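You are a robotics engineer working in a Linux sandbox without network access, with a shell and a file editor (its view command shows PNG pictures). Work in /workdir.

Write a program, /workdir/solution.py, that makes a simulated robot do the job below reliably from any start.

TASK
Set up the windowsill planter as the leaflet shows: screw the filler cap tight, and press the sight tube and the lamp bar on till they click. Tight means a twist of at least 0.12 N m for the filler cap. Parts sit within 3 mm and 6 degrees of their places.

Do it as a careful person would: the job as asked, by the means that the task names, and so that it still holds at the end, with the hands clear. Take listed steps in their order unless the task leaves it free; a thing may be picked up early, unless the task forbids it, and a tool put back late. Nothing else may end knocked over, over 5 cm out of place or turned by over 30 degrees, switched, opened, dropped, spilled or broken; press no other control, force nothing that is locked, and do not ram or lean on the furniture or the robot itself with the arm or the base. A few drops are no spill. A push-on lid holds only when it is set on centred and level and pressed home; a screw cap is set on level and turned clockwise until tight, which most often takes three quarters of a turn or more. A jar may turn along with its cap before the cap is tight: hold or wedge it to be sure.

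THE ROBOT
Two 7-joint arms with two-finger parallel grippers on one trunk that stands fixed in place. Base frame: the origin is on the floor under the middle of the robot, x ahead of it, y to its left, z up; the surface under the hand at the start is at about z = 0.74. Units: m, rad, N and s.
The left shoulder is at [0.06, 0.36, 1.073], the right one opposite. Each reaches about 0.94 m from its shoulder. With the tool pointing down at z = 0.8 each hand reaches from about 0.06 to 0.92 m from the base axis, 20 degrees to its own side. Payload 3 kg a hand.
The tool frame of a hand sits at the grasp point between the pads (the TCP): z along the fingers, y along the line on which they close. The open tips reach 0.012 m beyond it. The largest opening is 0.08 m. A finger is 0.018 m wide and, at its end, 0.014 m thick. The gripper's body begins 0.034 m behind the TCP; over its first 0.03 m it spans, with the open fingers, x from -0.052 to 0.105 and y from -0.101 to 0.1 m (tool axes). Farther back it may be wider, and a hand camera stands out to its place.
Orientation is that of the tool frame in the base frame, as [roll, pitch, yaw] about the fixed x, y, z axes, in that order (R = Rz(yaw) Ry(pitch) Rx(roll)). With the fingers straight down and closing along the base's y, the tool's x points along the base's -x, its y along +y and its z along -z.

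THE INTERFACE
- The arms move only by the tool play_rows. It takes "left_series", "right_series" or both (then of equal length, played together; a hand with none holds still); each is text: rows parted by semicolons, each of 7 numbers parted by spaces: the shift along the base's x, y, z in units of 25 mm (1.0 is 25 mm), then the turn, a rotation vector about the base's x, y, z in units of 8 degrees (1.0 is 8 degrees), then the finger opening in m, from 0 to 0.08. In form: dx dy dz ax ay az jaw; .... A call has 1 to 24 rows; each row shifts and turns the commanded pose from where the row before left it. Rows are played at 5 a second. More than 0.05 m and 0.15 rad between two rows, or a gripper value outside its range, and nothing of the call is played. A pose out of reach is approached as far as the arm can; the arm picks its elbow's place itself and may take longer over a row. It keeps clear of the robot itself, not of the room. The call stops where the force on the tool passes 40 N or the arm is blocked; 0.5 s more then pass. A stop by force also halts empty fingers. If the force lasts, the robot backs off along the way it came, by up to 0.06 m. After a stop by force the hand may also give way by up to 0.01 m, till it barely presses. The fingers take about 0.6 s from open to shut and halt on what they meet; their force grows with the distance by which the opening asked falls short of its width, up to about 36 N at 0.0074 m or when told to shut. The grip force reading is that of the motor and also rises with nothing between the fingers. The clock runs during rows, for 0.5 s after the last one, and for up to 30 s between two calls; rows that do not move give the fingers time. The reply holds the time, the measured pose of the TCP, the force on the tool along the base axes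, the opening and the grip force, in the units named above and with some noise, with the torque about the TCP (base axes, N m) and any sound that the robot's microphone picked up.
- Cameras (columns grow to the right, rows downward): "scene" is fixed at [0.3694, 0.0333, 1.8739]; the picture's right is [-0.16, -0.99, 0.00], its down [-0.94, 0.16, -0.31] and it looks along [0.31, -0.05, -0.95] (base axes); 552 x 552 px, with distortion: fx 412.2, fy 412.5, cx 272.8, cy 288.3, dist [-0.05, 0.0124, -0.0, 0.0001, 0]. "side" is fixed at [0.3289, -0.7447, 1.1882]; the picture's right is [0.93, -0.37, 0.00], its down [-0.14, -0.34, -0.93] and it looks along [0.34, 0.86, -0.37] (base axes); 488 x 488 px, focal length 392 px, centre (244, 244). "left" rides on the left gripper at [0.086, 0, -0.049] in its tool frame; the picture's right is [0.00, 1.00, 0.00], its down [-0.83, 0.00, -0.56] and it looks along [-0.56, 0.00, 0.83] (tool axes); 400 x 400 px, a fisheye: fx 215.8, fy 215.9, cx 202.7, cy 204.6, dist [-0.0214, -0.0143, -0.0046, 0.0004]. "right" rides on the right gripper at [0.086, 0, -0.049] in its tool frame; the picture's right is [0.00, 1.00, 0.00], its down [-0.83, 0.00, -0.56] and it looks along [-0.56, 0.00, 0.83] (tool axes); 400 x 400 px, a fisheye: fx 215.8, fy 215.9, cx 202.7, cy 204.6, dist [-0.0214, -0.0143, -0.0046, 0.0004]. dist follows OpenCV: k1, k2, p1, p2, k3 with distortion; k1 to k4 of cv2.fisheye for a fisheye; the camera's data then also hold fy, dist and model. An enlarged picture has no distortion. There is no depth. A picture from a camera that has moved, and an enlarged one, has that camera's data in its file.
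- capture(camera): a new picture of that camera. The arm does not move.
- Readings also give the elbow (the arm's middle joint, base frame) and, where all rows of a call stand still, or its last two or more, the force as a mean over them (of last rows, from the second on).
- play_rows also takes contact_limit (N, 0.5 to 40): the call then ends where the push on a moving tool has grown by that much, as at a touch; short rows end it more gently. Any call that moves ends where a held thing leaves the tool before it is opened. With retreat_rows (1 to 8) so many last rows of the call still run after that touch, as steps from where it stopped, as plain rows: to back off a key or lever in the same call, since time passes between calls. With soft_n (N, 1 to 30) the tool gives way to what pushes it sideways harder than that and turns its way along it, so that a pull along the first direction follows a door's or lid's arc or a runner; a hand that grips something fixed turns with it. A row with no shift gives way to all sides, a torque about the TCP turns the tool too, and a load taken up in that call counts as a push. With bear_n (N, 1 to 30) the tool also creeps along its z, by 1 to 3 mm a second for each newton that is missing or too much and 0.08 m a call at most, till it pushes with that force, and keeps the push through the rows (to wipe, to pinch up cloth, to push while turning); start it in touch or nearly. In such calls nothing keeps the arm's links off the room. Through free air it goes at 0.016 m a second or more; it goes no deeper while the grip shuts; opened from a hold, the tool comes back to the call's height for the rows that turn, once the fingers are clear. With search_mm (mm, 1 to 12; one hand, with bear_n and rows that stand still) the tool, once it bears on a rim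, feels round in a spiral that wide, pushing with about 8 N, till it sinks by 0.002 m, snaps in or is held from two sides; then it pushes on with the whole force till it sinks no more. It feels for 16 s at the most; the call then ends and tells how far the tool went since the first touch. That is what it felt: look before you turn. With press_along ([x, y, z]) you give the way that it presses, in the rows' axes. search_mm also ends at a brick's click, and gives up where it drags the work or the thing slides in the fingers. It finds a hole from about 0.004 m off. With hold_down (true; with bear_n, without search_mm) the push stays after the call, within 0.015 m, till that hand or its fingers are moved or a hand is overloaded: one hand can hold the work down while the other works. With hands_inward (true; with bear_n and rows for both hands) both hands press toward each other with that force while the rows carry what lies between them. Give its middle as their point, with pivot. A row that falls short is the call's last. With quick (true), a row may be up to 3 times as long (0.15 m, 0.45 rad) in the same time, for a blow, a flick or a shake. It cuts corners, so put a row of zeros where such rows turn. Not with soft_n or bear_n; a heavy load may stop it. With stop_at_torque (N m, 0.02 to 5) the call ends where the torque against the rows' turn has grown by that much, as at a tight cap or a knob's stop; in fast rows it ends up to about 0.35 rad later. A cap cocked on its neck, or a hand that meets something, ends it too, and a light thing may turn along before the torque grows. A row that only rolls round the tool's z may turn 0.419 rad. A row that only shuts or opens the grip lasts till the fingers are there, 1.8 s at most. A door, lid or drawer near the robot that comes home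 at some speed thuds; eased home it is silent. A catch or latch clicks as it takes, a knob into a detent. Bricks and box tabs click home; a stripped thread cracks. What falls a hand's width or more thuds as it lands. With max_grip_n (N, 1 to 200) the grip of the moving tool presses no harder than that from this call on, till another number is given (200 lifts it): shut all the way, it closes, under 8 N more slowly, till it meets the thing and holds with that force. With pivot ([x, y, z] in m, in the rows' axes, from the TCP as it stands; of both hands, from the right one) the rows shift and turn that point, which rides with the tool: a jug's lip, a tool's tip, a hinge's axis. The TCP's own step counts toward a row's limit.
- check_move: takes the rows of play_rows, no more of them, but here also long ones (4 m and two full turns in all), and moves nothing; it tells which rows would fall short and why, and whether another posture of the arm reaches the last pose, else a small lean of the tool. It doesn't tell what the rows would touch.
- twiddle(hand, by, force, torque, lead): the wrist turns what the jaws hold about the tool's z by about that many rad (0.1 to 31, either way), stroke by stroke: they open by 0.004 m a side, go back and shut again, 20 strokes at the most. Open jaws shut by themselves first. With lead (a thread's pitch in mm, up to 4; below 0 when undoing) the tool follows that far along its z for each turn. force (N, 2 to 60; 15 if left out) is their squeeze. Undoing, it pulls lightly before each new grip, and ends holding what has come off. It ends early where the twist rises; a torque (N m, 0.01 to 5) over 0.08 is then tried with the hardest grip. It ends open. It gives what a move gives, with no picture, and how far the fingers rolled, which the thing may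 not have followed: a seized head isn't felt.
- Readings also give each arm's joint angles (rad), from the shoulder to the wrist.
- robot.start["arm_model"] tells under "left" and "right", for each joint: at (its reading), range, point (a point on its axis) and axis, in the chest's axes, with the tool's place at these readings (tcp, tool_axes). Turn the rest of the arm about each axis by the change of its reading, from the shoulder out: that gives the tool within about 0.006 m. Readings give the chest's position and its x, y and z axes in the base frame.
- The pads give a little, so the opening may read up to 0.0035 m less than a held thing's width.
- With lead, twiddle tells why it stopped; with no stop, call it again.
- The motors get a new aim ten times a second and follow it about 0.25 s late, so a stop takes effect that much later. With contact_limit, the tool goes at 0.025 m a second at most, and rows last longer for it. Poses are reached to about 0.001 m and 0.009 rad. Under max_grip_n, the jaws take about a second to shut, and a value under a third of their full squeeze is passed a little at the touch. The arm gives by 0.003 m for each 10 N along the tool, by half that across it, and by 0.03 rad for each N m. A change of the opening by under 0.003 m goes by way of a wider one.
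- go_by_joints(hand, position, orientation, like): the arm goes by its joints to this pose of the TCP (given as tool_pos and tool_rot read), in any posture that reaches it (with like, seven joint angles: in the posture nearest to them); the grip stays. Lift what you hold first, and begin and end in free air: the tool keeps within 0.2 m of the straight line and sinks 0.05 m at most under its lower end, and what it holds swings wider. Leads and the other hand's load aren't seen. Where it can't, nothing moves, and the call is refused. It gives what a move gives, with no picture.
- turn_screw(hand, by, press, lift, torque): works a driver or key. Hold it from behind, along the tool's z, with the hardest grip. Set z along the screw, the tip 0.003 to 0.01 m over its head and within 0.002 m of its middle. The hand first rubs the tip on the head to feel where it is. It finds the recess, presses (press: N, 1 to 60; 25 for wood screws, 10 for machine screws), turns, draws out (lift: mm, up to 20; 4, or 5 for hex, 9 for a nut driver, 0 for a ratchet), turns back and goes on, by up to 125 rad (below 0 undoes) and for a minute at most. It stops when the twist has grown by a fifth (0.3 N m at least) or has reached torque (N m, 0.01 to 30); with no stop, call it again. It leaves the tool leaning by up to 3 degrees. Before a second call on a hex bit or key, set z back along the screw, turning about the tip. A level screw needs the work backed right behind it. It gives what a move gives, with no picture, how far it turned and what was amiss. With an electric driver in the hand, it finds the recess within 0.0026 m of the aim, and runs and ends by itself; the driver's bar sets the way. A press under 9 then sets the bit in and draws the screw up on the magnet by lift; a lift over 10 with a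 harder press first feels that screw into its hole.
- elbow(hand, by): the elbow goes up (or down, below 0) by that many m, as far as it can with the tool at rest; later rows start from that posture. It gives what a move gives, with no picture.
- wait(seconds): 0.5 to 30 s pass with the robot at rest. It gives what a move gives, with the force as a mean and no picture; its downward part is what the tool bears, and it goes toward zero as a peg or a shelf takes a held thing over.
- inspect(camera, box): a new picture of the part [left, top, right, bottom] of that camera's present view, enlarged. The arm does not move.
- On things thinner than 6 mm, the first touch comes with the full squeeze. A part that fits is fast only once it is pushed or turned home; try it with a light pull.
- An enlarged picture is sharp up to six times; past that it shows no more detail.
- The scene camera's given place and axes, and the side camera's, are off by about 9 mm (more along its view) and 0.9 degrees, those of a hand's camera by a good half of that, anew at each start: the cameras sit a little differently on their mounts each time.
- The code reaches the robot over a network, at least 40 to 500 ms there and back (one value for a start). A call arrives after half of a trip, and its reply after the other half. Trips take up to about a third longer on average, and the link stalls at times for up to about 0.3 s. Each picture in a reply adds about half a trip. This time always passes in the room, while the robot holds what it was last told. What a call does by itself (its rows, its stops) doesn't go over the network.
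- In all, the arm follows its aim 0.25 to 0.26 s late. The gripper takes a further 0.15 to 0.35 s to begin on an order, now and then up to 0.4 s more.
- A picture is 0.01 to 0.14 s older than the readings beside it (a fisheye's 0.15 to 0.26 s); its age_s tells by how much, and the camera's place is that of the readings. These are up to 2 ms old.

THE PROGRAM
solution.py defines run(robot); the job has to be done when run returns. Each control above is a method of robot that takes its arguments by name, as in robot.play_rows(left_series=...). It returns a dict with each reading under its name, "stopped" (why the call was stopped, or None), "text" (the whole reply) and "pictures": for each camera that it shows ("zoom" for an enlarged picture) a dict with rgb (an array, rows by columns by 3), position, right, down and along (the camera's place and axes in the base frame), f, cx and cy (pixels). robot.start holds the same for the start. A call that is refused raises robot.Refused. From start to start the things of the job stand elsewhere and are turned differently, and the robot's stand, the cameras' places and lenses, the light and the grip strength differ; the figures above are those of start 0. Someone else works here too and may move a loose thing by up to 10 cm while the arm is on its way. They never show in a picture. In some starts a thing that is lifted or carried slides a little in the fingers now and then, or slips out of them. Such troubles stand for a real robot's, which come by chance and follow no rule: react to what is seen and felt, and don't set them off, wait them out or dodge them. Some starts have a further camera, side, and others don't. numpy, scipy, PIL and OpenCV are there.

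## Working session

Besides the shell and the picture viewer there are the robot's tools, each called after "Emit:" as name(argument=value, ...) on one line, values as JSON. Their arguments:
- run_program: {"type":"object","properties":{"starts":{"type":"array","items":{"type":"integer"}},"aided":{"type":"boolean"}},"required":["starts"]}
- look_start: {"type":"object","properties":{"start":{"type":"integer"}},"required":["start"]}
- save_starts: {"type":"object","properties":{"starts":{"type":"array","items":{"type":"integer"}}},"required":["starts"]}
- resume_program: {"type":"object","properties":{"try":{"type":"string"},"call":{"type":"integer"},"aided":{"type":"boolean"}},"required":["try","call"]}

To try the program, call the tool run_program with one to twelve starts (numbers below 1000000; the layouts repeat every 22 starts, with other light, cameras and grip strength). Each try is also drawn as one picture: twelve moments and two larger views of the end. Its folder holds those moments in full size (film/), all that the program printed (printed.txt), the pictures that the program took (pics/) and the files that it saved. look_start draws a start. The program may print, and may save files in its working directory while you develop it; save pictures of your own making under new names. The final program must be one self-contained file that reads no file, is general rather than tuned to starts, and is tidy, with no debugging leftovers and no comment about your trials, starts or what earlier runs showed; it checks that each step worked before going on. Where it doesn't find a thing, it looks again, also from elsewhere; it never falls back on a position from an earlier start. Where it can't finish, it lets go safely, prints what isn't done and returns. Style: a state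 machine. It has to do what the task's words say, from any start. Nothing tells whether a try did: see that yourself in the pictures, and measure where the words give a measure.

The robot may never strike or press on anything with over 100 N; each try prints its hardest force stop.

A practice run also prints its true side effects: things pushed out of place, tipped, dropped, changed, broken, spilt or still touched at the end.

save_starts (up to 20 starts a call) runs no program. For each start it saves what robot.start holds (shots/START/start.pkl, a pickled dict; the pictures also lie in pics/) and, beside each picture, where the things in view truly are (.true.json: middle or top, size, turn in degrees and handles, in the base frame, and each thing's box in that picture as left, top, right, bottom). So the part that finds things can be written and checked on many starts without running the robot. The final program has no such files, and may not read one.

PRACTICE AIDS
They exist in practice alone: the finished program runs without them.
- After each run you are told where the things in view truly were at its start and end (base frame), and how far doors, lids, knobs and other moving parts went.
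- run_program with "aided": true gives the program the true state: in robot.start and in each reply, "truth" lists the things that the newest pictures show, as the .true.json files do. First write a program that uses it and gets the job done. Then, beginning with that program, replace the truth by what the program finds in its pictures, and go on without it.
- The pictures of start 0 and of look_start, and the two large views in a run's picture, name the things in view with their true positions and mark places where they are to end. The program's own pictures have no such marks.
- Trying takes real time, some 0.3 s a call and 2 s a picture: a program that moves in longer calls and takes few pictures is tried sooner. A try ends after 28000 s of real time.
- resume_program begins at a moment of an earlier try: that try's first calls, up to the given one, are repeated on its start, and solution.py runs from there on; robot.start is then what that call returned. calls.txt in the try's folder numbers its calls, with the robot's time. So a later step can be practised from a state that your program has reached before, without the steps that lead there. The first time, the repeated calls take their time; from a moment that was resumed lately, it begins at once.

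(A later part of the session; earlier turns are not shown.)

View /workdir/tmp/m1.png

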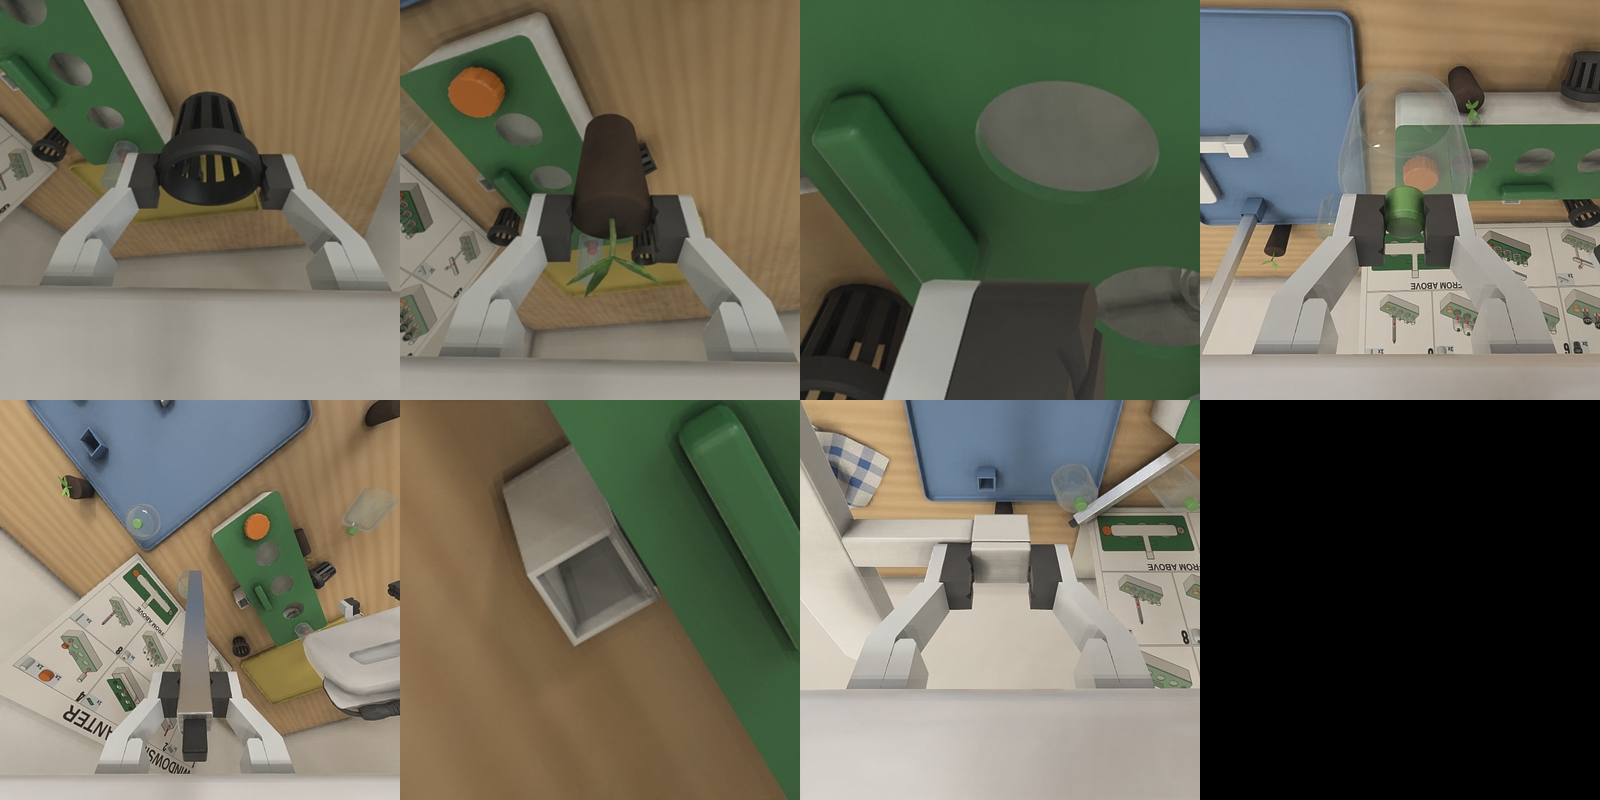

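```bash
cd /workdir && ls -la . dev tmp runs && cat dev/a_head.py && cat dev/d_arm.py
```

```text
.:
total 40
drwxr-xr-x  8 agent agent 4096 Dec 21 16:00 .
drwxr-xr-x 22 root  root  4096 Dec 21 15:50 ..
drwxr-xr-x  2 agent agent 4096 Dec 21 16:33 dev
drwxr-xr-x  2 agent agent 4096 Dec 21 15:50 pics
drwxr-xr-x 12 agent agent 4096 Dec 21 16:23 runs
drwxr-xr-x 24 agent agent 4096 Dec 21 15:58 shots
-rw-r--r--  1 agent agent 5877 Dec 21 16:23 solution.py
drwxr-xr-x  3 agent agent 4096 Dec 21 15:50 start0
drwxr-xr-x  2 agent agent 4096 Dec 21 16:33 tmp

dev:
total 32
drwxr-xr-x 2 agent agent 4096 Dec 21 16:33 .
drwxr-xr-x 8 agent agent 4096 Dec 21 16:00 ..
-rw-r--r-- 1 agent agent 2642 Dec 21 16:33 a_head.py
-rw-r--r-- 1 agent agent 3561 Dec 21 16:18 base0.py
-rw-r--r-- 1 agent agent 8167 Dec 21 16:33 d_arm.py
-rw-r--r-- 1 agent agent 4468 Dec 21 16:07 vis0.py

runs:
total 48
drwxr-xr-x 12 agent agent 4096 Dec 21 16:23 .
drwxr-xr-x  8 agent agent 4096 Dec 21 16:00 ..
drwxr-xr-x  4 agent agent 4096 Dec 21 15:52 001_start0
drwxr-xr-x  3 agent agent 4096 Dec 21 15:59 004_start5
drwxr-xr-x  4 agent agent 4096 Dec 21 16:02 005_start1
drwxr-xr-x  4 agent agent 4096 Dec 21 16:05 006_start1
drwxr-xr-x  4 agent agent 4096 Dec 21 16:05 006_start8
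drwxr-xr-x  4 agent agent 4096 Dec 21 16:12 007_start8
drwxr-xr-x  4 agent agent 4096 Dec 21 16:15 008_start1
drwxr-xr-x  4 agent agent 4096 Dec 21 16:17 009_start1
drwxr-xr-x  4 agent agent 4096 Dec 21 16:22 010_start8
drwxr-xr-x  4 agent agent 4096 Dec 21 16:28 011_start8

tmp:
total 2268
drwxr-xr-x 2 agent agent    4096 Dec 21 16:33 .
drwxr-xr-x 8 agent agent    4096 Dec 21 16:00 ..
-rw-r--r-- 1 agent agent    1009 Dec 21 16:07 cal1.py
-rw-r--r-- 1 agent agent     361 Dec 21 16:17 g3.py
-rw-r--r-- 1 agent agent    2381 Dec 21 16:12 geo.py
-rw-r--r-- 1 agent agent    1718 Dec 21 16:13 geo2.py
-rw-r--r-- 1 agent agent     799 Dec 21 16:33 ik.py
-rw-r--r-- 1 agent agent 1403577 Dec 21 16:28 m1.png
-rw-r--r-- 1 agent agent  877537 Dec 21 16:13 m2.png
-rw-r--r-- 1 agent agent     756 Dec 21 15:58 mont.py
-rw-r--r-- 1 agent agent    1117 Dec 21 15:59 tab.py
"""Sets up the windowsill planter in the order of its leaflet.

Every part goes through the same states: find it, plan a grasp, pick it up, look at it in the
fingers, carry it, seat it and check it. Things are found by colour and then measured by fitting
their outlines to the pictures of the hand cameras, which are first calibrated on the tank.
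"""
import itertools
from dataclasses import dataclass, field

import cv2
import numpy as np

TABLE = 0.74
UP = np.array([0.0, 0.0, 1.0])
DOWN = np.diag([-1.0, 1.0, -1.0])
HANDS = ("left", "right")


class Trouble(Exception):
    """A step did not go as it should."""


# ---------------------------------------------------------------- geometry

def vec(*values):
    return np.array(values, float)


def unit(v):
    return v / (np.linalg.norm(v, axis=-1, keepdims=True) + 1e-12)


def norm(v):
    return float(np.linalg.norm(v))


def wrap(angle, period=2 * np.pi):
    return (angle + period / 2) % period - period / 2


def turn(rotvec):
    return cv2.Rodrigues(np.array(rotvec, float))[0]


def turn_of(rotation):
    """Rotation vector of a rotation by less than half a turn."""
    skew = vec(rotation[2, 1] - rotation[1, 2], rotation[0, 2] - rotation[2, 0],
               rotation[1, 0] - rotation[0, 1]) / 2
    return unit(skew) * np.arctan2(norm(skew), (np.trace(rotation) - 1) / 2)


def about_z(angle):
    return turn((0, 0, angle))


@dataclass
class Frame:
    """A rigid placement: origin p and axes R."""
    p: np.ndarray
    R: np.ndarray = field(default_factory=lambda: np.eye(3))

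    def __matmul__(self, other):
        return Frame(self.p + self.R @ other.p, self.R @ other.R)

    def out(self, points):
        return np.asarray(points) @ self.R.T + self.p

    def into(self, points):
        return (np.asarray(points) - self.p) @ self.R

    def inverse(self):
        return Frame(-self.R.T @ self.p, self.R.T)

    def moved(self, shift):
        return Frame(self.p + shift, self.R)

    def raised(self, height):
        return self.moved(height * UP)

    def nudged(self, step):
        """Shifted by step[:3] and turned by step[3:], both along its own axes."""
        return self @ Frame(step[:3], turn(step[3:]))

    @property
    def yaw(self):
        return float(np.arctan2(-self.R[0, 1], self.R[1, 1]))

    @property
    def tilt(self):
        return float(np.arccos(np.clip(self.R[2, 2], -1, 1)))


def upright(x, y, z, yaw=0.0):
    return Frame(vec(x, y, z), about_z(yaw))


def tool_axes(yaw, lean=0.0):
    """Fingers down; a positive lean swings them toward the hand camera's side."""
    return about_z(yaw) @ turn((0, lean, 0)) @ DOWN


# ---------------------------------------------------------------- arms

CAMERA_AT = vec(0.086, 0, -0.049)
CAMERA_ALONG = vec(-0.562, 0, 0.827)
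UPPER_ARM, FOREARM = np.hypot(0.316, 0.0825), np.hypot(0.384, 0.0825)
WRIST_BACK, WRIST_ASIDE = 0.2075, 0.088


@dataclass
class Pose:
    """A tool frame with its heading counted through whole turns, as the wrist winds."""
    frame: Frame
    heading: float

    @staticmethod
    def of(frame, near):
        return Pose(frame, near + wrap(frame.yaw - near))

    @staticmethod
    def at(point, heading, lean=0.0):
        return Pose(Frame(np.array(point, float), tool_axes(heading, lean)), heading)

    @property
    def p(self):
        return self.frame.p

    def moved(self, shift):
        return Pose(self.frame.moved(shift), self.heading)

    def raised(self, height):
        return self.moved(height * UP)

    def level(self, z):
        return self.raised(z - self.p[2])

    def toward(self, goal, share):
        start, end = (about_z(-pose.heading) @ pose.frame.R for pose in (self, goal))
        heading = self.heading + share * (goal.heading - self.heading)
        axes = about_z(heading) @ turn(share * turn_of(end @ start.T)) @ start
        return Pose(Frame(self.p + share * (goal.p - self.p), axes), heading)

    def steps_to(self, goal, shift, angle):
        start, end = (about_z(-pose.heading) @ pose.frame.R for pose in (self, goal))
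        swing = np.hypot(goal.heading - self.heading, 1.4 * norm(turn_of(end @ start.T)))
        count = int(np.ceil(max(norm(goal.p - self.p) / shift, swing / angle, 1e-9)))
        return [self.toward(goal, (i + 1) / count) for i in range(count)]


def row_between(start, end, jaw):
    numbers = [*(end.p - start.p) / 0.025,
               *turn_of(end.frame.R @ start.frame.R.T) / np.radians(8), jaw]
    return " ".join(f"{number:.6f}" for number in numbers)


def read_frame(reply, hand):
    roll, pitch, yaw = reply[hand + "_tool_rot"]
    return Frame(vec(*reply[hand + "_tool_pos"]),
                 about_z(yaw) @ turn((0, pitch, 0)) @ turn((roll, 0, 0)))


class Arm:
    """One arm: keeps the commanded pose, plays paths and knows what it can reach."""

    def __init__(self, robot, name):
        self.robot, self.name = robot, name
        self.side = 1 if name == "left" else -1
        model = robot.start["arm_model"][name]
        self.shoulder = vec(*robot.start["chest position"]) + model["point"][0]
        self.limits = np.array(model["range"])
        self.reply, self.heard = robot.start, ""
        self.aim = Pose.of(read_frame(self.reply, name), 0.0)
        self.jaw = min(self.width, 0.08)
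        self.mount = np.zeros(6)
        self.home = Pose.at((0.27, 0.62 * self.side, 1.03), 0.3 * self.side)

    @property
    def pose(self):
        return Pose.of(read_frame(self.reply, self.name), self.aim.heading)

    @property
    def width(self):
        return self.reply[self.name + "_grip_width"]

    @property
    def force(self):
        return vec(*self.reply[self.name + "_ft_force"])

    @property
    def moment(self):
        return vec(*self.reply[self.name + "_moment"])

    def bearing(self, point):
        return float(np.arctan2(*(point - self.shoulder)[1::-1]))

    def headings(self, point, first=0.0, step=np.radians(10)):
        """The headings first + k * step that the last joint allows over a point."""
        low, high = np.sort(self.limits[6] * self.side) + self.bearing(point)
        return first + step * np.arange(np.ceil((low - first) / step), (high - first) / step)

    def posture(self, poses):
        """Elbow-up posture for each pose: (room to the nearest limit, elbow, wrist).

        The room is in metres of stretch; a radian of a joint counts as a tenth of a metre.
        """
        point = np.array([pose.p for pose in poses])
        axes = np.array([pose.frame.R for pose in poses])
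        heading = np.array([pose.heading for pose in poses])
        along = axes[:, :, 2]
        flange = point - WRIST_BACK * along - self.shoulder
        aside = unit(np.cross(along, np.cross(flange * (1, 1, 0), UP)))
        for _ in range(12):
            wrist = flange - WRIST_ASIDE * aside
            far = np.linalg.norm(wrist, axis=1)
            ahead = unit(wrist * (1, 1, 0))
            span = np.clip(far, 0.1, UPPER_ARM + FOREARM - 1e-4)
            rise = np.arcsin(wrist[:, 2] / far)
            upper = rise + np.arccos((UPPER_ARM**2 + span**2 - FOREARM**2) / (2 * UPPER_ARM * span))
            fore = rise - np.arccos((FOREARM**2 + span**2 - UPPER_ARM**2) / (2 * FOREARM * span)) - 0.212
            forearm = ahead * np.cos(fore)[:, None] + UP * np.sin(fore)[:, None]
            left = np.cross(UP, ahead)
            hinge = np.cross(forearm, along) + 1e-3 * left
            hinge = unit(hinge * np.sign(np.sum(hinge * left, 1))[:, None])
            wanted = unit(np.cross(-along, hinge))
            unsettled = np.linalg.norm(wanted - aside, axis=1)
            aside = unit(aside + wanted)
        roll = np.arccos(np.clip(np.sum(hinge * left, 1), -1, 1))
        bend = np.arctan2(np.sum(forearm * aside, 1), np.sum(forearm * along, 1))
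        twist = np.arctan2(np.sum(axes[:, :, 1] * -aside, 1), np.sum(axes[:, :, 0] * -aside, 1))
        winding = heading - np.arctan2(ahead[:, 1], ahead[:, 0])
        twist = (winding + wrap(twist - winding)) * self.side
        angles = np.min([twist - self.limits[6, 0] - 0.15, self.limits[6, 1] - twist - 0.15,
                         self.limits[1, 1] - (np.pi / 2 - upper - 0.255) - 0.02, bend + 0.3,
                         1.3 - roll, 0.3 - 3 * unsettled], axis=0)
        room = np.min([UPPER_ARM + FOREARM - far, far - 0.21, 0.1 * angles], axis=0)
        elbow = UPPER_ARM * (ahead * np.cos(upper)[:, None] + UP * np.sin(upper)[:, None])
        return room, elbow + self.shoulder, wrist + self.shoulder

    def confirms(self, poses):
        """Asks the robot whether it can go through these poses, without moving."""
        path = [self.aim]
        for pose in poses:
            path += path[-1].steps_to(pose, 1.0, 1.0)
        rows = [row_between(a, b, self.jaw) for a, b in zip(path, path[1:])]
        try:
            reply = self.robot.check_move(**{self.name + "_series": ";".join(rows[:24])})
        except self.robot.Refused:
            return True
        return "fall short" not in reply["text"]

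    def play(self, poses, **options):
        """Plays a row for each pose. Gives False where the arm stopped or fell short."""
        for first in range(0, len(poses), 24):
            path = [self.aim] + poses[first:first + 24]
            rows = ";".join(row_between(a, b, self.jaw) for a, b in zip(path, path[1:]))
            self.reply = self.robot.play_rows(**{self.name + "_series": rows}, **options)
            self.heard += str(self.reply.get("heard", ""))
            self.aim = path[-1]
            short = "out of reach" in self.reply["text"]
            if self.reply["stopped"] or short:
                self.catch_up(path, short)
                return False
            if "bear_n" in options:
                self.aim = self.aim.level(self.pose.p[2] - 0.0003 * max(self.force[2], 0))
        return True

    def catch_up(self, path, short):
        """After a stop the commanded pose lies on the path, as far as the tool got."""
        here = read_frame(self.reply, self.name)
        passed = [a.toward(b, share) for a, b in zip(path, path[1:]) for share in np.linspace(0, 1, 21)]
        self.aim = min(passed, key=lambda pose: norm(pose.p - here.p)
                       + 0.05 * norm(pose.frame.R - here.R))
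        if short or norm(self.aim.p - here.p) > 0.004:
            self.aim = self.pose

    def go(self, *goals, speed=0.2, rest=0, **options):
        """Straight through the goals at that speed, then so many rows at rest."""
        poses = [self.aim]
        for goal in goals:
            poses += poses[-1].steps_to(goal, speed / 5, 0.14)
        return self.play(poses[1:] + poses[-1:] * rest, **options)

    def set_jaw(self, width, **options):
        self.jaw = float(np.clip(width, 0, 0.08))
        self.play([self.aim], **options)
```

```bash
cd /workdir && cat dev/base0.py && cat tmp/ik.py && cat solution.py | head -150
```

```text
import numpy as np, cv2, json, time
from scipy.spatial.transform import Rotation as Rot
DOWN=np.diag([-1.,1.,-1.])
def Rz(a): return Rot.from_euler('z',a).as_matrix()
def Ry(a): return Rot.from_euler('y',a).as_matrix()
def down(yaw=0,pitch=0): return Rz(yaw)@Ry(pitch)@DOWN
class Bot:
    def __init__(s,robot):
        s.r=robot; s.last=robot.start; s.jaw={h:min(.08,robot.start[h+'_grip_width']) for h in('left','right')}
        s.truth=robot.start.get('truth'); s.cmd={h:s.pose(h) for h in('left','right')}; s.quiet=False
    def pose(s,h): return np.array(s.last[h+'_tool_pos']),Rot.from_euler('xyz',s.last[h+'_tool_rot']).as_matrix()
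    def rows(s,h,p,R=None,jaw=None,step=.04,turn=.13,hold=0):
        p0,R0=s.cmd[h]; R=R0 if R is None else R
        if jaw is not None: s.jaw[h]=jaw
        d=np.array(p)-p0; w=Rot.from_matrix(R@R0.T).as_rotvec()
        n=max(1,int(np.ceil(max(np.linalg.norm(d)/step,np.linalg.norm(w)/turn))))
        return [list(d/n/.025)+list(w/n/np.radians(8))+[s.jaw[h]]]*n+[[0]*6+[s.jaw[h]]]*hold
    def play(s,h,rows,**k):
        for i in range(0,len(rows),24):
            t0=time.time()
            s.last=s.r.play_rows(**{h+'_series':';'.join(' '.join('%.5f'%v for v in r) for r in rows[i:i+24])},**k)
            L=s.last
            p,R=s.cmd[h]
            for r in rows[i:i+24]: p=p+np.round(r[:3],5)*.025; R=Rot.from_rotvec(np.round(r[3:6],5)*np.radians(8)).as_matrix()@R
            s.cmd[h]=(p,R); pm,Rm=s.pose(h); e=np.round((pm-p)*1000,1); er=np.round(Rot.from_matrix(Rm@R.T).as_rotvec()*1000)
            if L['stopped'] or k.get('bear_n') or k.get('soft_n') or abs(e).max()>8: s.cmd[h]=(pm,R if abs(er).max()<20 else Rm)
            extra=[l for l in L['text'].split('\n') if not l.startswith(('time_s','left_','right_','chest','stops so','stopped in','left joints','right joints'))]
            if not s.quiet or L['stopped']: print('  t=%.1f'%L['time_s'],h[0],L[h+'_tool_pos'],'e',e,er,'F',L[h+'_ft_force'],'M',L[h+'_moment'],'w',L[h+'_grip_width'],L[h+'_finger_force'],(L['stopped'] or '')[:90],extra or '')
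            if L['stopped']: break
        return s.last
    def move(s,h,p,R=None,jaw=None,step=.04,turn=.13,hold=0,**k):
        return s.play(h,s.rows(h,p,R,jaw,step,turn,hold),**k)
    def zoom(s,h,P,half,pic=None):
        p,R=s.pose(h); c=p+R@np.array([.086,0,-.049])
        A=R@np.array([[0,1,0],[-.827,0,-.562],[-.562,0,.827]]).T
        v=A.T@(np.array(P)-c); th=np.arctan2(np.hypot(v[0],v[1]),v[2]); u=v[:2]/np.hypot(v[0],v[1])*th*215.8+[202.7,204.6]
        r=half/np.linalg.norm(v)*215.8
        t0=time.time()
        o=s.r.inspect(camera=h,box=[int(u[0]-r),int(u[1]-r),int(u[0]+r),int(u[1]+r)])
        return o['pictures']['zoom']
    def aim(s,h,P,dist,yaw=0,pitch=0):
        R=down(yaw,pitch); al=R@np.array([-.562,0,.827])
        p=np.array(P)-al*dist-R@np.array([.086,0,-.049])
        return p,R

    def tell(s,*names):
        T=s.r.capture(camera='scene')['truth']
        print('   TRUTH',[(t['name'],t['centre'],t['yaw'],t['tilt'],t['foot_top_z']) for t in T if t['name'].split()[-1] in names])
    def over(s,h,p,yaw,z=.93,jaw=None):
        q=s.cmd[h][0]; s.quiet=True
        if q[2]<z: s.move(h,[q[0],q[1],z],step=.03)
        s.move(h,[p[0],p[1],z],down(yaw),jaw); s.quiet=False
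    def pick(s,h,p,yaw,jaw,z=.93,**k):
        s.over(h,p,yaw,z,jaw); s.quiet=True
        s.move(h,np.array(p)+[0,0,.008],step=.03); s.quiet=False; s.move(h,p,step=.004)
        s.jaw[h]=0; s.play(h,[[0]*7],**k)
    def release(s,h,jaw):
        s.jaw[h]=jaw; s.play(h,[[0]*6+[jaw]]*2)
import pickle
exec(open('dev/a_head.py').read()); exec(open('dev/d_arm.py').read())
class R: start=pickle.load(open('shots/1/start.pkl','rb'))
A=Arm(R,'left'); B=Arm(R,'right')
np.set_printoptions(suppress=True,precision=3,linewidth=160)
print(A.posture([A.aim]),R.start['left_elbow'],B.posture([B.aim]),R.start['right_elbow'])
print(B.posture([Pose.at((x,-.36,.8),np.pi,l) for x,l in((.855,0),(.915,.3),(.955,.6),(.965,.87))])[0])
print(B.posture([Pose.at((.6,-.36,.9),y) for y in(-2.1,-1.9,-1.7,3.3,3.5,3.7)])[0],A.posture([Pose.at((.6,.36,.9),-y) for y in(-2.1,-1.9,-1.7,3.3,3.5,3.7)])[0])
print(B.posture([Pose.at((.73,.14,.95),y,l) for y,l in((0,0),(0,-.3),(0,-.6),(0,-.9),(0,-1.2),(np.pi/2,-.6),(np.pi,.6))])[0])
print(B.posture([Pose.at((x,-.22,.78),0) for x in(.25,.3,.34,.4)]+[B.home])[0])
import numpy as np, cv2, json, time
from scipy.spatial.transform import Rotation as Rot
DOWN=np.diag([-1.,1.,-1.])
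def Rz(a): return Rot.from_euler('z',a).as_matrix()
def Ry(a): return Rot.from_euler('y',a).as_matrix()
def down(yaw=0,pitch=0): return Rz(yaw)@Ry(pitch)@DOWN
class Bot:
    def __init__(s,robot):
        s.r=robot; s.last=robot.start; s.jaw={h:min(.08,robot.start[h+'_grip_width']) for h in('left','right')}
        s.truth=robot.start.get('truth'); s.cmd={h:s.pose(h) for h in('left','right')}; s.quiet=False
    def pose(s,h): return np.array(s.last[h+'_tool_pos']),Rot.from_euler('xyz',s.last[h+'_tool_rot']).as_matrix()
    def rows(s,h,p,R=None,jaw=None,step=.04,turn=.13,hold=0):
        p0,R0=s.cmd[h]; R=R0 if R is None else R
        if jaw is not None: s.jaw[h]=jaw
        d=np.array(p)-p0; w=Rot.from_matrix(R@R0.T).as_rotvec()
        n=max(1,int(np.ceil(max(np.linalg.norm(d)/step,np.linalg.norm(w)/turn))))
        return [list(d/n/.025)+list(w/n/np.radians(8))+[s.jaw[h]]]*n+[[0]*6+[s.jaw[h]]]*hold
    def play(s,h,rows,**k):
        for i in range(0,len(rows),24):
            t0=time.time()
            s.last=s.r.play_rows(**{h+'_series':';'.join(' '.join('%.5f'%v for v in r) for r in rows[i:i+24])},**k)
            L=s.last
            p,R=s.cmd[h]
            for r in rows[i:i+24]: p=p+np.round(r[:3],5)*.025; R=Rot.from_rotvec(np.round(r[3:6],5)*np.radians(8)).as_matrix()@R
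            s.cmd[h]=(p,R); pm,Rm=s.pose(h); e=np.round((pm-p)*1000,1); er=np.round(Rot.from_matrix(Rm@R.T).as_rotvec()*1000)
            if L['stopped'] or k.get('bear_n') or k.get('soft_n') or abs(e).max()>8: s.cmd[h]=(pm,R if abs(er).max()<20 else Rm)
            extra=[l for l in L['text'].split('\n') if not l.startswith(('time_s','left_','right_','chest','stops so','stopped in','left joints','right joints'))]
            if not s.quiet or L['stopped']: print('  t=%.1f'%L['time_s'],h[0],L[h+'_tool_pos'],'e',e,er,'F',L[h+'_ft_force'],'M',L[h+'_moment'],'w',L[h+'_grip_width'],L[h+'_finger_force'],(L['stopped'] or '')[:90],extra or '')
            if L['stopped']: break
        return s.last
    def move(s,h,p,R=None,jaw=None,step=.04,turn=.13,hold=0,**k):
        return s.play(h,s.rows(h,p,R,jaw,step,turn,hold),**k)
    def zoom(s,h,P,half,pic=None):
        p,R=s.pose(h); c=p+R@np.array([.086,0,-.049])
        A=R@np.array([[0,1,0],[-.827,0,-.562],[-.562,0,.827]]).T
        v=A.T@(np.array(P)-c); th=np.arctan2(np.hypot(v[0],v[1]),v[2]); u=v[:2]/np.hypot(v[0],v[1])*th*215.8+[202.7,204.6]
        r=half/np.linalg.norm(v)*215.8
        t0=time.time()
        o=s.r.inspect(camera=h,box=[int(u[0]-r),int(u[1]-r),int(u[0]+r),int(u[1]+r)])
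        return o['pictures']['zoom']
    def aim(s,h,P,dist,yaw=0,pitch=0):
        R=down(yaw,pitch); al=R@np.array([-.562,0,.827])
        p=np.array(P)-al*dist-R@np.array([.086,0,-.049])
        return p,R

    def tell(s,*names):
        T=s.r.capture(camera='scene')['truth']
        print('   TRUTH',[(t['name'],t['centre'],t['yaw'],t['tilt'],t['foot_top_z']) for t in T if t['name'].split()[-1] in names])
    def over(s,h,p,yaw,z=.93,jaw=None):
        q=s.cmd[h][0]; s.quiet=True
        if q[2]<z: s.move(h,[q[0],q[1],z],step=.03)
        s.move(h,[p[0],p[1],z],down(yaw),jaw); s.quiet=False
    def pick(s,h,p,yaw,jaw,z=.93,**k):
        s.over(h,p,yaw,z,jaw); s.quiet=True
        s.move(h,np.array(p)+[0,0,.008],step=.03); s.quiet=False; s.move(h,p,step=.004)
        s.jaw[h]=0; s.play(h,[[0]*7],**k)
    def release(s,h,jaw):
        s.jaw[h]=jaw; s.play(h,[[0]*6+[jaw]]*2)
def run(robot):
    b=Bot(robot) if 'left_tool_pos' in robot.start else None
    h='left'; ty=np.radians(-90)
    b.cmd={k:(b.cmd[k][0],down(0) if k=='left' else b.cmd[k][1]) for k in b.cmd}
    tk=lambda x,y,z:np.array([.6466,.1345,.74])+Rz(ty)@np.array([x,y,z])
    def inhand(h,dz,half): b.zoom(h,b.cmd[h][0]+[0,0,dz],half)
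    def under(h,half):
        o='left' if h=='right' else 'right'; sg=1 if h=='left' else -1
        P=np.array([.55,.1*sg,1.2]); q=b.cmd[h][0]; b.quiet=True
        b.move(h,[q[0],q[1],max(q[2],1.0)],step=.03); inhand(h,-.02,.055); b.move(h,P,hold=2); b.zoom(o,P+[0,0,-.015],half); b.quiet=False
    b.pick(h,tk(.124,-.0075,.0845),0,.05)
    for i in range(10):
        b.play(h,[[0,0,0,0,0,-.5,0]]*4+[[0]*7]*3,bear_n=3,stop_at_torque=.2)
        if b.last['stopped']: break
    b.release(h,.05); b.over(h,[.5,.2],0); b.tell('deck','tank','cap')
    b.pick(h,[.4895,.150,.74+.044],0,.07); b.over(h,tk(0,-.0075,0),0); inhand(h,-.02,.06)
    b.move(h,tk(0,-.0075,.066+.045+.005)); b.move(h,tk(0,-.0075,.066+.013),step=.003,contact_limit=2); b.release(h,.06); b.over(h,[.5,.1],0); b.tell('pot','tank')
    b.pick(h,[.5345,.0175,.74+.053],0,.06); b.over(h,tk(0,-.0075,0),0); inhand(h,-.03,.06)
    b.move(h,tk(0,-.0075,.078+.053+.005)); b.move(h,tk(0,-.0075,.036+.053),step=.003,contact_limit=2); b.release(h,.04); b.over(h,[.6,.1],0); b.zoom(h,tk(0,-.0075,.08),.04); b.tell('seedling','pot','tank')
    b.move(h,[.45,.45,1.0]); h='right'; b.move(h,[.45,-.2,1.05],down())
    b.pick(h,[.392,-.152,.74+.0665],0,.04); b.over(h,tk(0,-.0075,0),0,.96); inhand(h,-.035,.06)
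    b.move(h,tk(0,-.0075,.10+.0665)); b.move(h,tk(0,-.0075,.062+.0665),step=.003,contact_limit=2); b.release(h,.04); b.over(h,[.6,.1],0); b.tell('dome','tank')
    b.over(h,[.7,-.22],0,1.0); b.pick(h,[.787,-.22,.744+.178],0,.05,1.0); b.move(h,[.787,-.22,.96],step=.01);  b.over(h,tk(0,.072,0),np.pi/2,1.08); inhand(h,-.09,.11); b.tell('post')
    b.move(h,tk(0,.072,.054+.178+.006)); b.zoom(h,tk(0,.072,.06),.03); b.move(h,tk(0,.072,.178),step=.004,contact_limit=4); b.release(h,.04);  b.over(h,[.6,-.1],0,1.02); b.tell('post','tank')
    b.pick(h,[.662,-.246+.043,.744+.0145],0,.045,1.02); b.move('left',*b.aim('left',[.55,-.1,1.19],.36,-np.pi/2,-1.4)); under(h,.06); b.tell('bar')
    b.move('left',[.45,.45,1.1],down())
```

```bash
cd /workdir && cat dev/vis0.py && cat tmp/cal1.py && cat tmp/tab.py && cat tmp/mont.py
```

```text
import numpy as np, cv2, json, glob
from scipy.spatial.transform import Rotation as Rot
def rotm(v): return cv2.Rodrigues(np.asarray(v,float))[0]
def Rz(a): return rotm([0,0,a])
def load(f):
    d=json.load(open(f[:-4]+'.json')); d['rgb']=cv2.imread(f)[:,:,::-1].copy(); return d
class View:
    def __init__(s,pic,mount=np.zeros(6)):
        s.rgb=np.asarray(pic['rgb'],np.float32); s.pic=pic
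        s.p0=np.array(pic['position'],float)
        A=np.array([pic['right'],pic['down'],pic['along']],float).T
        u,_,vt=np.linalg.svd(A); s.A0=u@vt
        s.f=np.array([pic['f'],pic.get('fy',pic['f'])]); s.c=np.array([pic['cx'],pic['cy']])
        s.model=pic.get('model'); s.dist=pic.get('dist'); s.set(mount)
        s.smooth=cv2.GaussianBlur(s.rgb,(0,0),.7)
    def set(s,m): s.p=s.p0+s.A0@m[:3]; s.A=s.A0@rotm(m[3:6])
    def project(s,P):
        v=(np.asarray(P,float)-s.p)@s.A
        if s.model=='fisheye':
            r=np.hypot(v[...,0],v[...,1])+1e-12; t=np.arctan2(r,v[...,2]); k=s.dist; q=t*t
            u=v[...,:2]*(t*(1+q*(k[0]+q*(k[1]+q*(k[2]+q*k[3]))))/r)[...,None]
        else:
            u=v[...,:2]/np.maximum(v[...,2:],1e-4)
            if s.model:
                k=s.dist; q=(u*u).sum(-1,keepdims=True); u=u*(1+q*(k[0]+q*(k[1]+q*k[4])))
        return u*s.f+s.c
    def ray(s,uv):
        u=(np.asarray(uv,float)-s.c)/s.f
        assert not s.model
        return np.concatenate([u,np.ones(u.shape[:-1]+(1,))],-1)@s.A.T
    def on(s,uv,z):
        d=s.ray(uv); return s.p+d*((z-s.p[2])/d[...,2])[...,None]
    def sample(s,uv):
        uv=uv.astype(np.float32); return cv2.remap(s.smooth,uv[...,0],uv[...,1],cv2.INTER_LINEAR,borderMode=cv2.BORDER_REPLICATE)
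def edges(v,P,T,reach):
    u=v.project(P); t=v.project(P+T*1e-4)-u; t/=np.linalg.norm(t,axis=1,keepdims=True)+1e-12
    n=np.stack([t[:,1],-t[:,0]],1)
    st=np.arange(-reach-1.5,reach+1.51,.5)
    G=u[:,None]+st[None,:,None]*n[:,None]
    prof=sum(v.sample(G+k*t[:,None]) for k in(-1.5,0,1.5))/3
    g=np.linalg.norm(prof[:,2:]-prof[:,:-2],axis=2); s=st[1:-1]
    pk=(g[:,1:-1]>=g[:,:-2])&(g[:,1:-1]>g[:,2:])
    sc=np.where(pk,np.minimum(g[:,1:-1],25)*np.exp(-.5*(s[1:-1]/(.7*reach))**2),0)
    i=sc.argmax(1)+1; a=np.arange(len(P)); l,m,r=g[a,i-1],g[a,i],g[a,i+1]
    off=s[i]+.25*(l-r)/np.minimum(l-2*m+r,-1e-6)
    h,w=v.rgb.shape[:2]
    ok=(sc.max(1)>0)&(m>2)&(u[:,0]>4)&(u[:,1]>4)&(u[:,0]<w-5)&(u[:,1]<h-5)
    if v.model=='fisheye': ok&=np.linalg.norm(u-v.c,axis=1)<205
    return u+off[:,None]*n,n,ok*np.minimum(m/10,1)
def fit(views,model,x0,reaches,prior=None,verbose=False):
    "model(x,k)->(P,T,vis) ; sets the view's mount by itself"
    x=np.array(x0,float); x0=x.copy()
    prior=np.full(len(x),1.) if prior is None else np.array(prior,float)
    for reach in reaches:
        obs=[]
        for k,v in enumerate(views):
            P,T,vis=model(x,k); e,n,w=edges(v,P,T,reach); obs.append((e,n,w*vis))
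        res=lambda x:np.concatenate([((v.project(model(x,k)[0])-obs[k][0])*obs[k][1]).sum(1) for k,v in enumerate(views)])
        W=np.concatenate([o[2] for o in obs]); r=res(x)
        J=np.stack([(res(x+np.eye(len(x))[i]*1e-5)-r)/1e-5 for i in range(len(x))],1)
        d=np.zeros(len(x))
        for it in range(6):
            rr=r+J@d; w=W/(1+(rr/max(.4,reach*.25))**2)**(1 if it<3 else 2)
            H=J.T@(J*w[:,None])+np.diag(1/prior**2)
            d=-np.linalg.solve(H,J.T@(w*r)+(x-x0)/prior**2)
        x=x+d; rr=(r+J@d)[W>0]
        if verbose: print(reach,len(rr),'med %.3f'%np.median(abs(rr)),np.round(x*1000,1))
    res(x)
    return x,np.median(abs(rr)),np.sqrt(np.diag(np.linalg.inv(H)))*.4
def circle(r,z,c=(0,0),n=60):
    a=np.arange(n)*2*np.pi/n; N=np.stack([np.cos(a),np.sin(a),0*a],1)
    return N*r+[c[0],c[1],z],np.stack([-N[:,1],N[:,0],0*a],1),N
def rect(hx,hy,z,c=(0,0),trim=.008,n=(40,16)):
    P=[];T=[];N=[]
    for nx,ny in((0,-1),(1,0),(0,1),(-1,0)):
        L=(hx if ny else hy)-trim; s=np.linspace(-L,L,n[0] if ny else n[1])[:,None]
        t=np.array([-ny,nx,0.]); P.append([c[0]+nx*hx,c[1]+ny*hy,z]+s*t); T.append(t+0*s); N.append(np.array([nx,ny,0.])+0*s)
    return np.concatenate(P),np.concatenate(T),np.concatenate(N)
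def draw(v,Ps,k=2,col=(0,255,255)):
    im=cv2.resize(v.rgb[:,:,::-1].astype(np.uint8),None,fx=k,fy=k,interpolation=cv2.INTER_CUBIC)
    for u in v.project(Ps):
        if abs(u).max()<2000: cv2.circle(im,tuple(np.round(((u+.5)*k-.5)*16).astype(int).tolist()),12,col,-1,cv2.LINE_AA,4)
    return im
import sys; sys.path[:0]=['dev','tmp']
from vis0 import *
from mont import mont
for run,c,yaw in(('006_start1',(.664,.136),-92),('006_start8',(.657,.135),-90)):
    V=[View(load(f)) for f in sorted(glob.glob(f'runs/{run}/pics/*_left.png'))[1:]]
    yaw=np.radians(yaw); c=np.array(c)-(Rz(yaw)@[0,.0125,0])[:2]
    def model(x,k):
        v=V[k]; v.set(x[:6]); R=Rz(x[8]); o=np.array([x[6],x[7],.74]); cam=(v.p-o)@R
        P1,T1,N1=rect(x[9],x[10],x[11],trim=.012); P2,T2,N2=rect(x[12],x[13],0.,trim=.012)
        f1=((cam-P1)*N1).sum(1)<0; f2=((cam-P2)*N2).sum(1)>0.02
        vis=np.r_[f1,f2]; P=np.r_[P1,P2]; vis&=~((abs(P[:,0])<.04)&(P[:,1]>0))
        return P@R.T+o,np.r_[T1,T2]@R.T,vis
    x,m,sd=fit(V,model,[0]*6+[*c,yaw,.15,.058,.061,.15,.058],[10,8,6,4,3,2,2,2],[.01]*3+[.02]*3+[.02,.02,.1,1e-5,.002,.002,.002,.002],True)
    print(np.round(sd*1000,2), x[6:8]+(Rz(x[8])@[0,.0125,0])[:2],np.degrees(x[8]))
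    mont([draw(v,model(x,k)[0][model(x,k)[2]]) for k,v in enumerate(V)][:4],f'tmp/m1.png',2)
import json,glob,pickle,numpy as np,collections
def truth(s):
    T={}
    for f in glob.glob(f'shots/{s}/pics/*.true.json'):
        for t in json.load(open(f))['things']:
            T[(t['name'],tuple(t['centre']))]=t
    return list(T.values())
if __name__=='__main__':
  for s in range(22):
    T=truth(s); d=collections.defaultdict(list)
    for t in T: d[t['name']].append(t)
    st=pickle.load(open(f'shots/{s}/start.pkl','rb'))
    print(s,len(T),'L',st['left_tool_pos'],'R',st['right_tool_pos'],'chest',st['chest position'], 'cam',np.round(st['pictures']['scene']['position'],2),st['pictures']['scene']['f'], list(st['pictures']))
    print('   ',' | '.join(f"{n.split()[-1]} "+' '.join(f"({t['centre'][0]:.2f},{t['centre'][1]:.2f}"+(f",{t['yaw']:.0f}" if n in('planter tank','planter deck','lamp post','lamp bar') else '')+(f",z{t['foot_top_z'][0]}" if n in ('planter tank','planter deck') else '')+(f" TILT{t['tilt']}" if t['tilt'] else '')+")" for t in d[n]) for n in sorted(d)))
  S=collections.defaultdict(set)
  for s in range(22):
    for t in truth(s): S[t['name']].add(tuple(t['size']))
  print(S)
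import sys,cv2,numpy as np
def mont(files,out,cols=3,size=None,crop=None):
    ims=[]
    for f in files:
        im=cv2.imread(f) if isinstance(f,str) else f
        if crop: im=im[crop[1]:crop[3],crop[0]:crop[2]]
        if size: im=cv2.resize(im,(size,int(size*im.shape[0]/im.shape[1])),interpolation=cv2.INTER_CUBIC if size>im.shape[1] else cv2.INTER_AREA)
        ims.append(im)
    h=max(i.shape[0] for i in ims); w=max(i.shape[1] for i in ims)
    rows=(len(ims)+cols-1)//cols
    M=np.zeros((rows*h,cols*w,3),np.uint8)
    for k,i in enumerate(ims):
        M[k//cols*h:k//cols*h+i.shape[0],k%cols*w:k%cols*w+i.shape[1]]=i
    cv2.imwrite(out,M)
if __name__=='__main__':
    mont(sys.argv[4:],sys.argv[1],int(sys.argv[2]),int(sys.argv[3]) or None)
```

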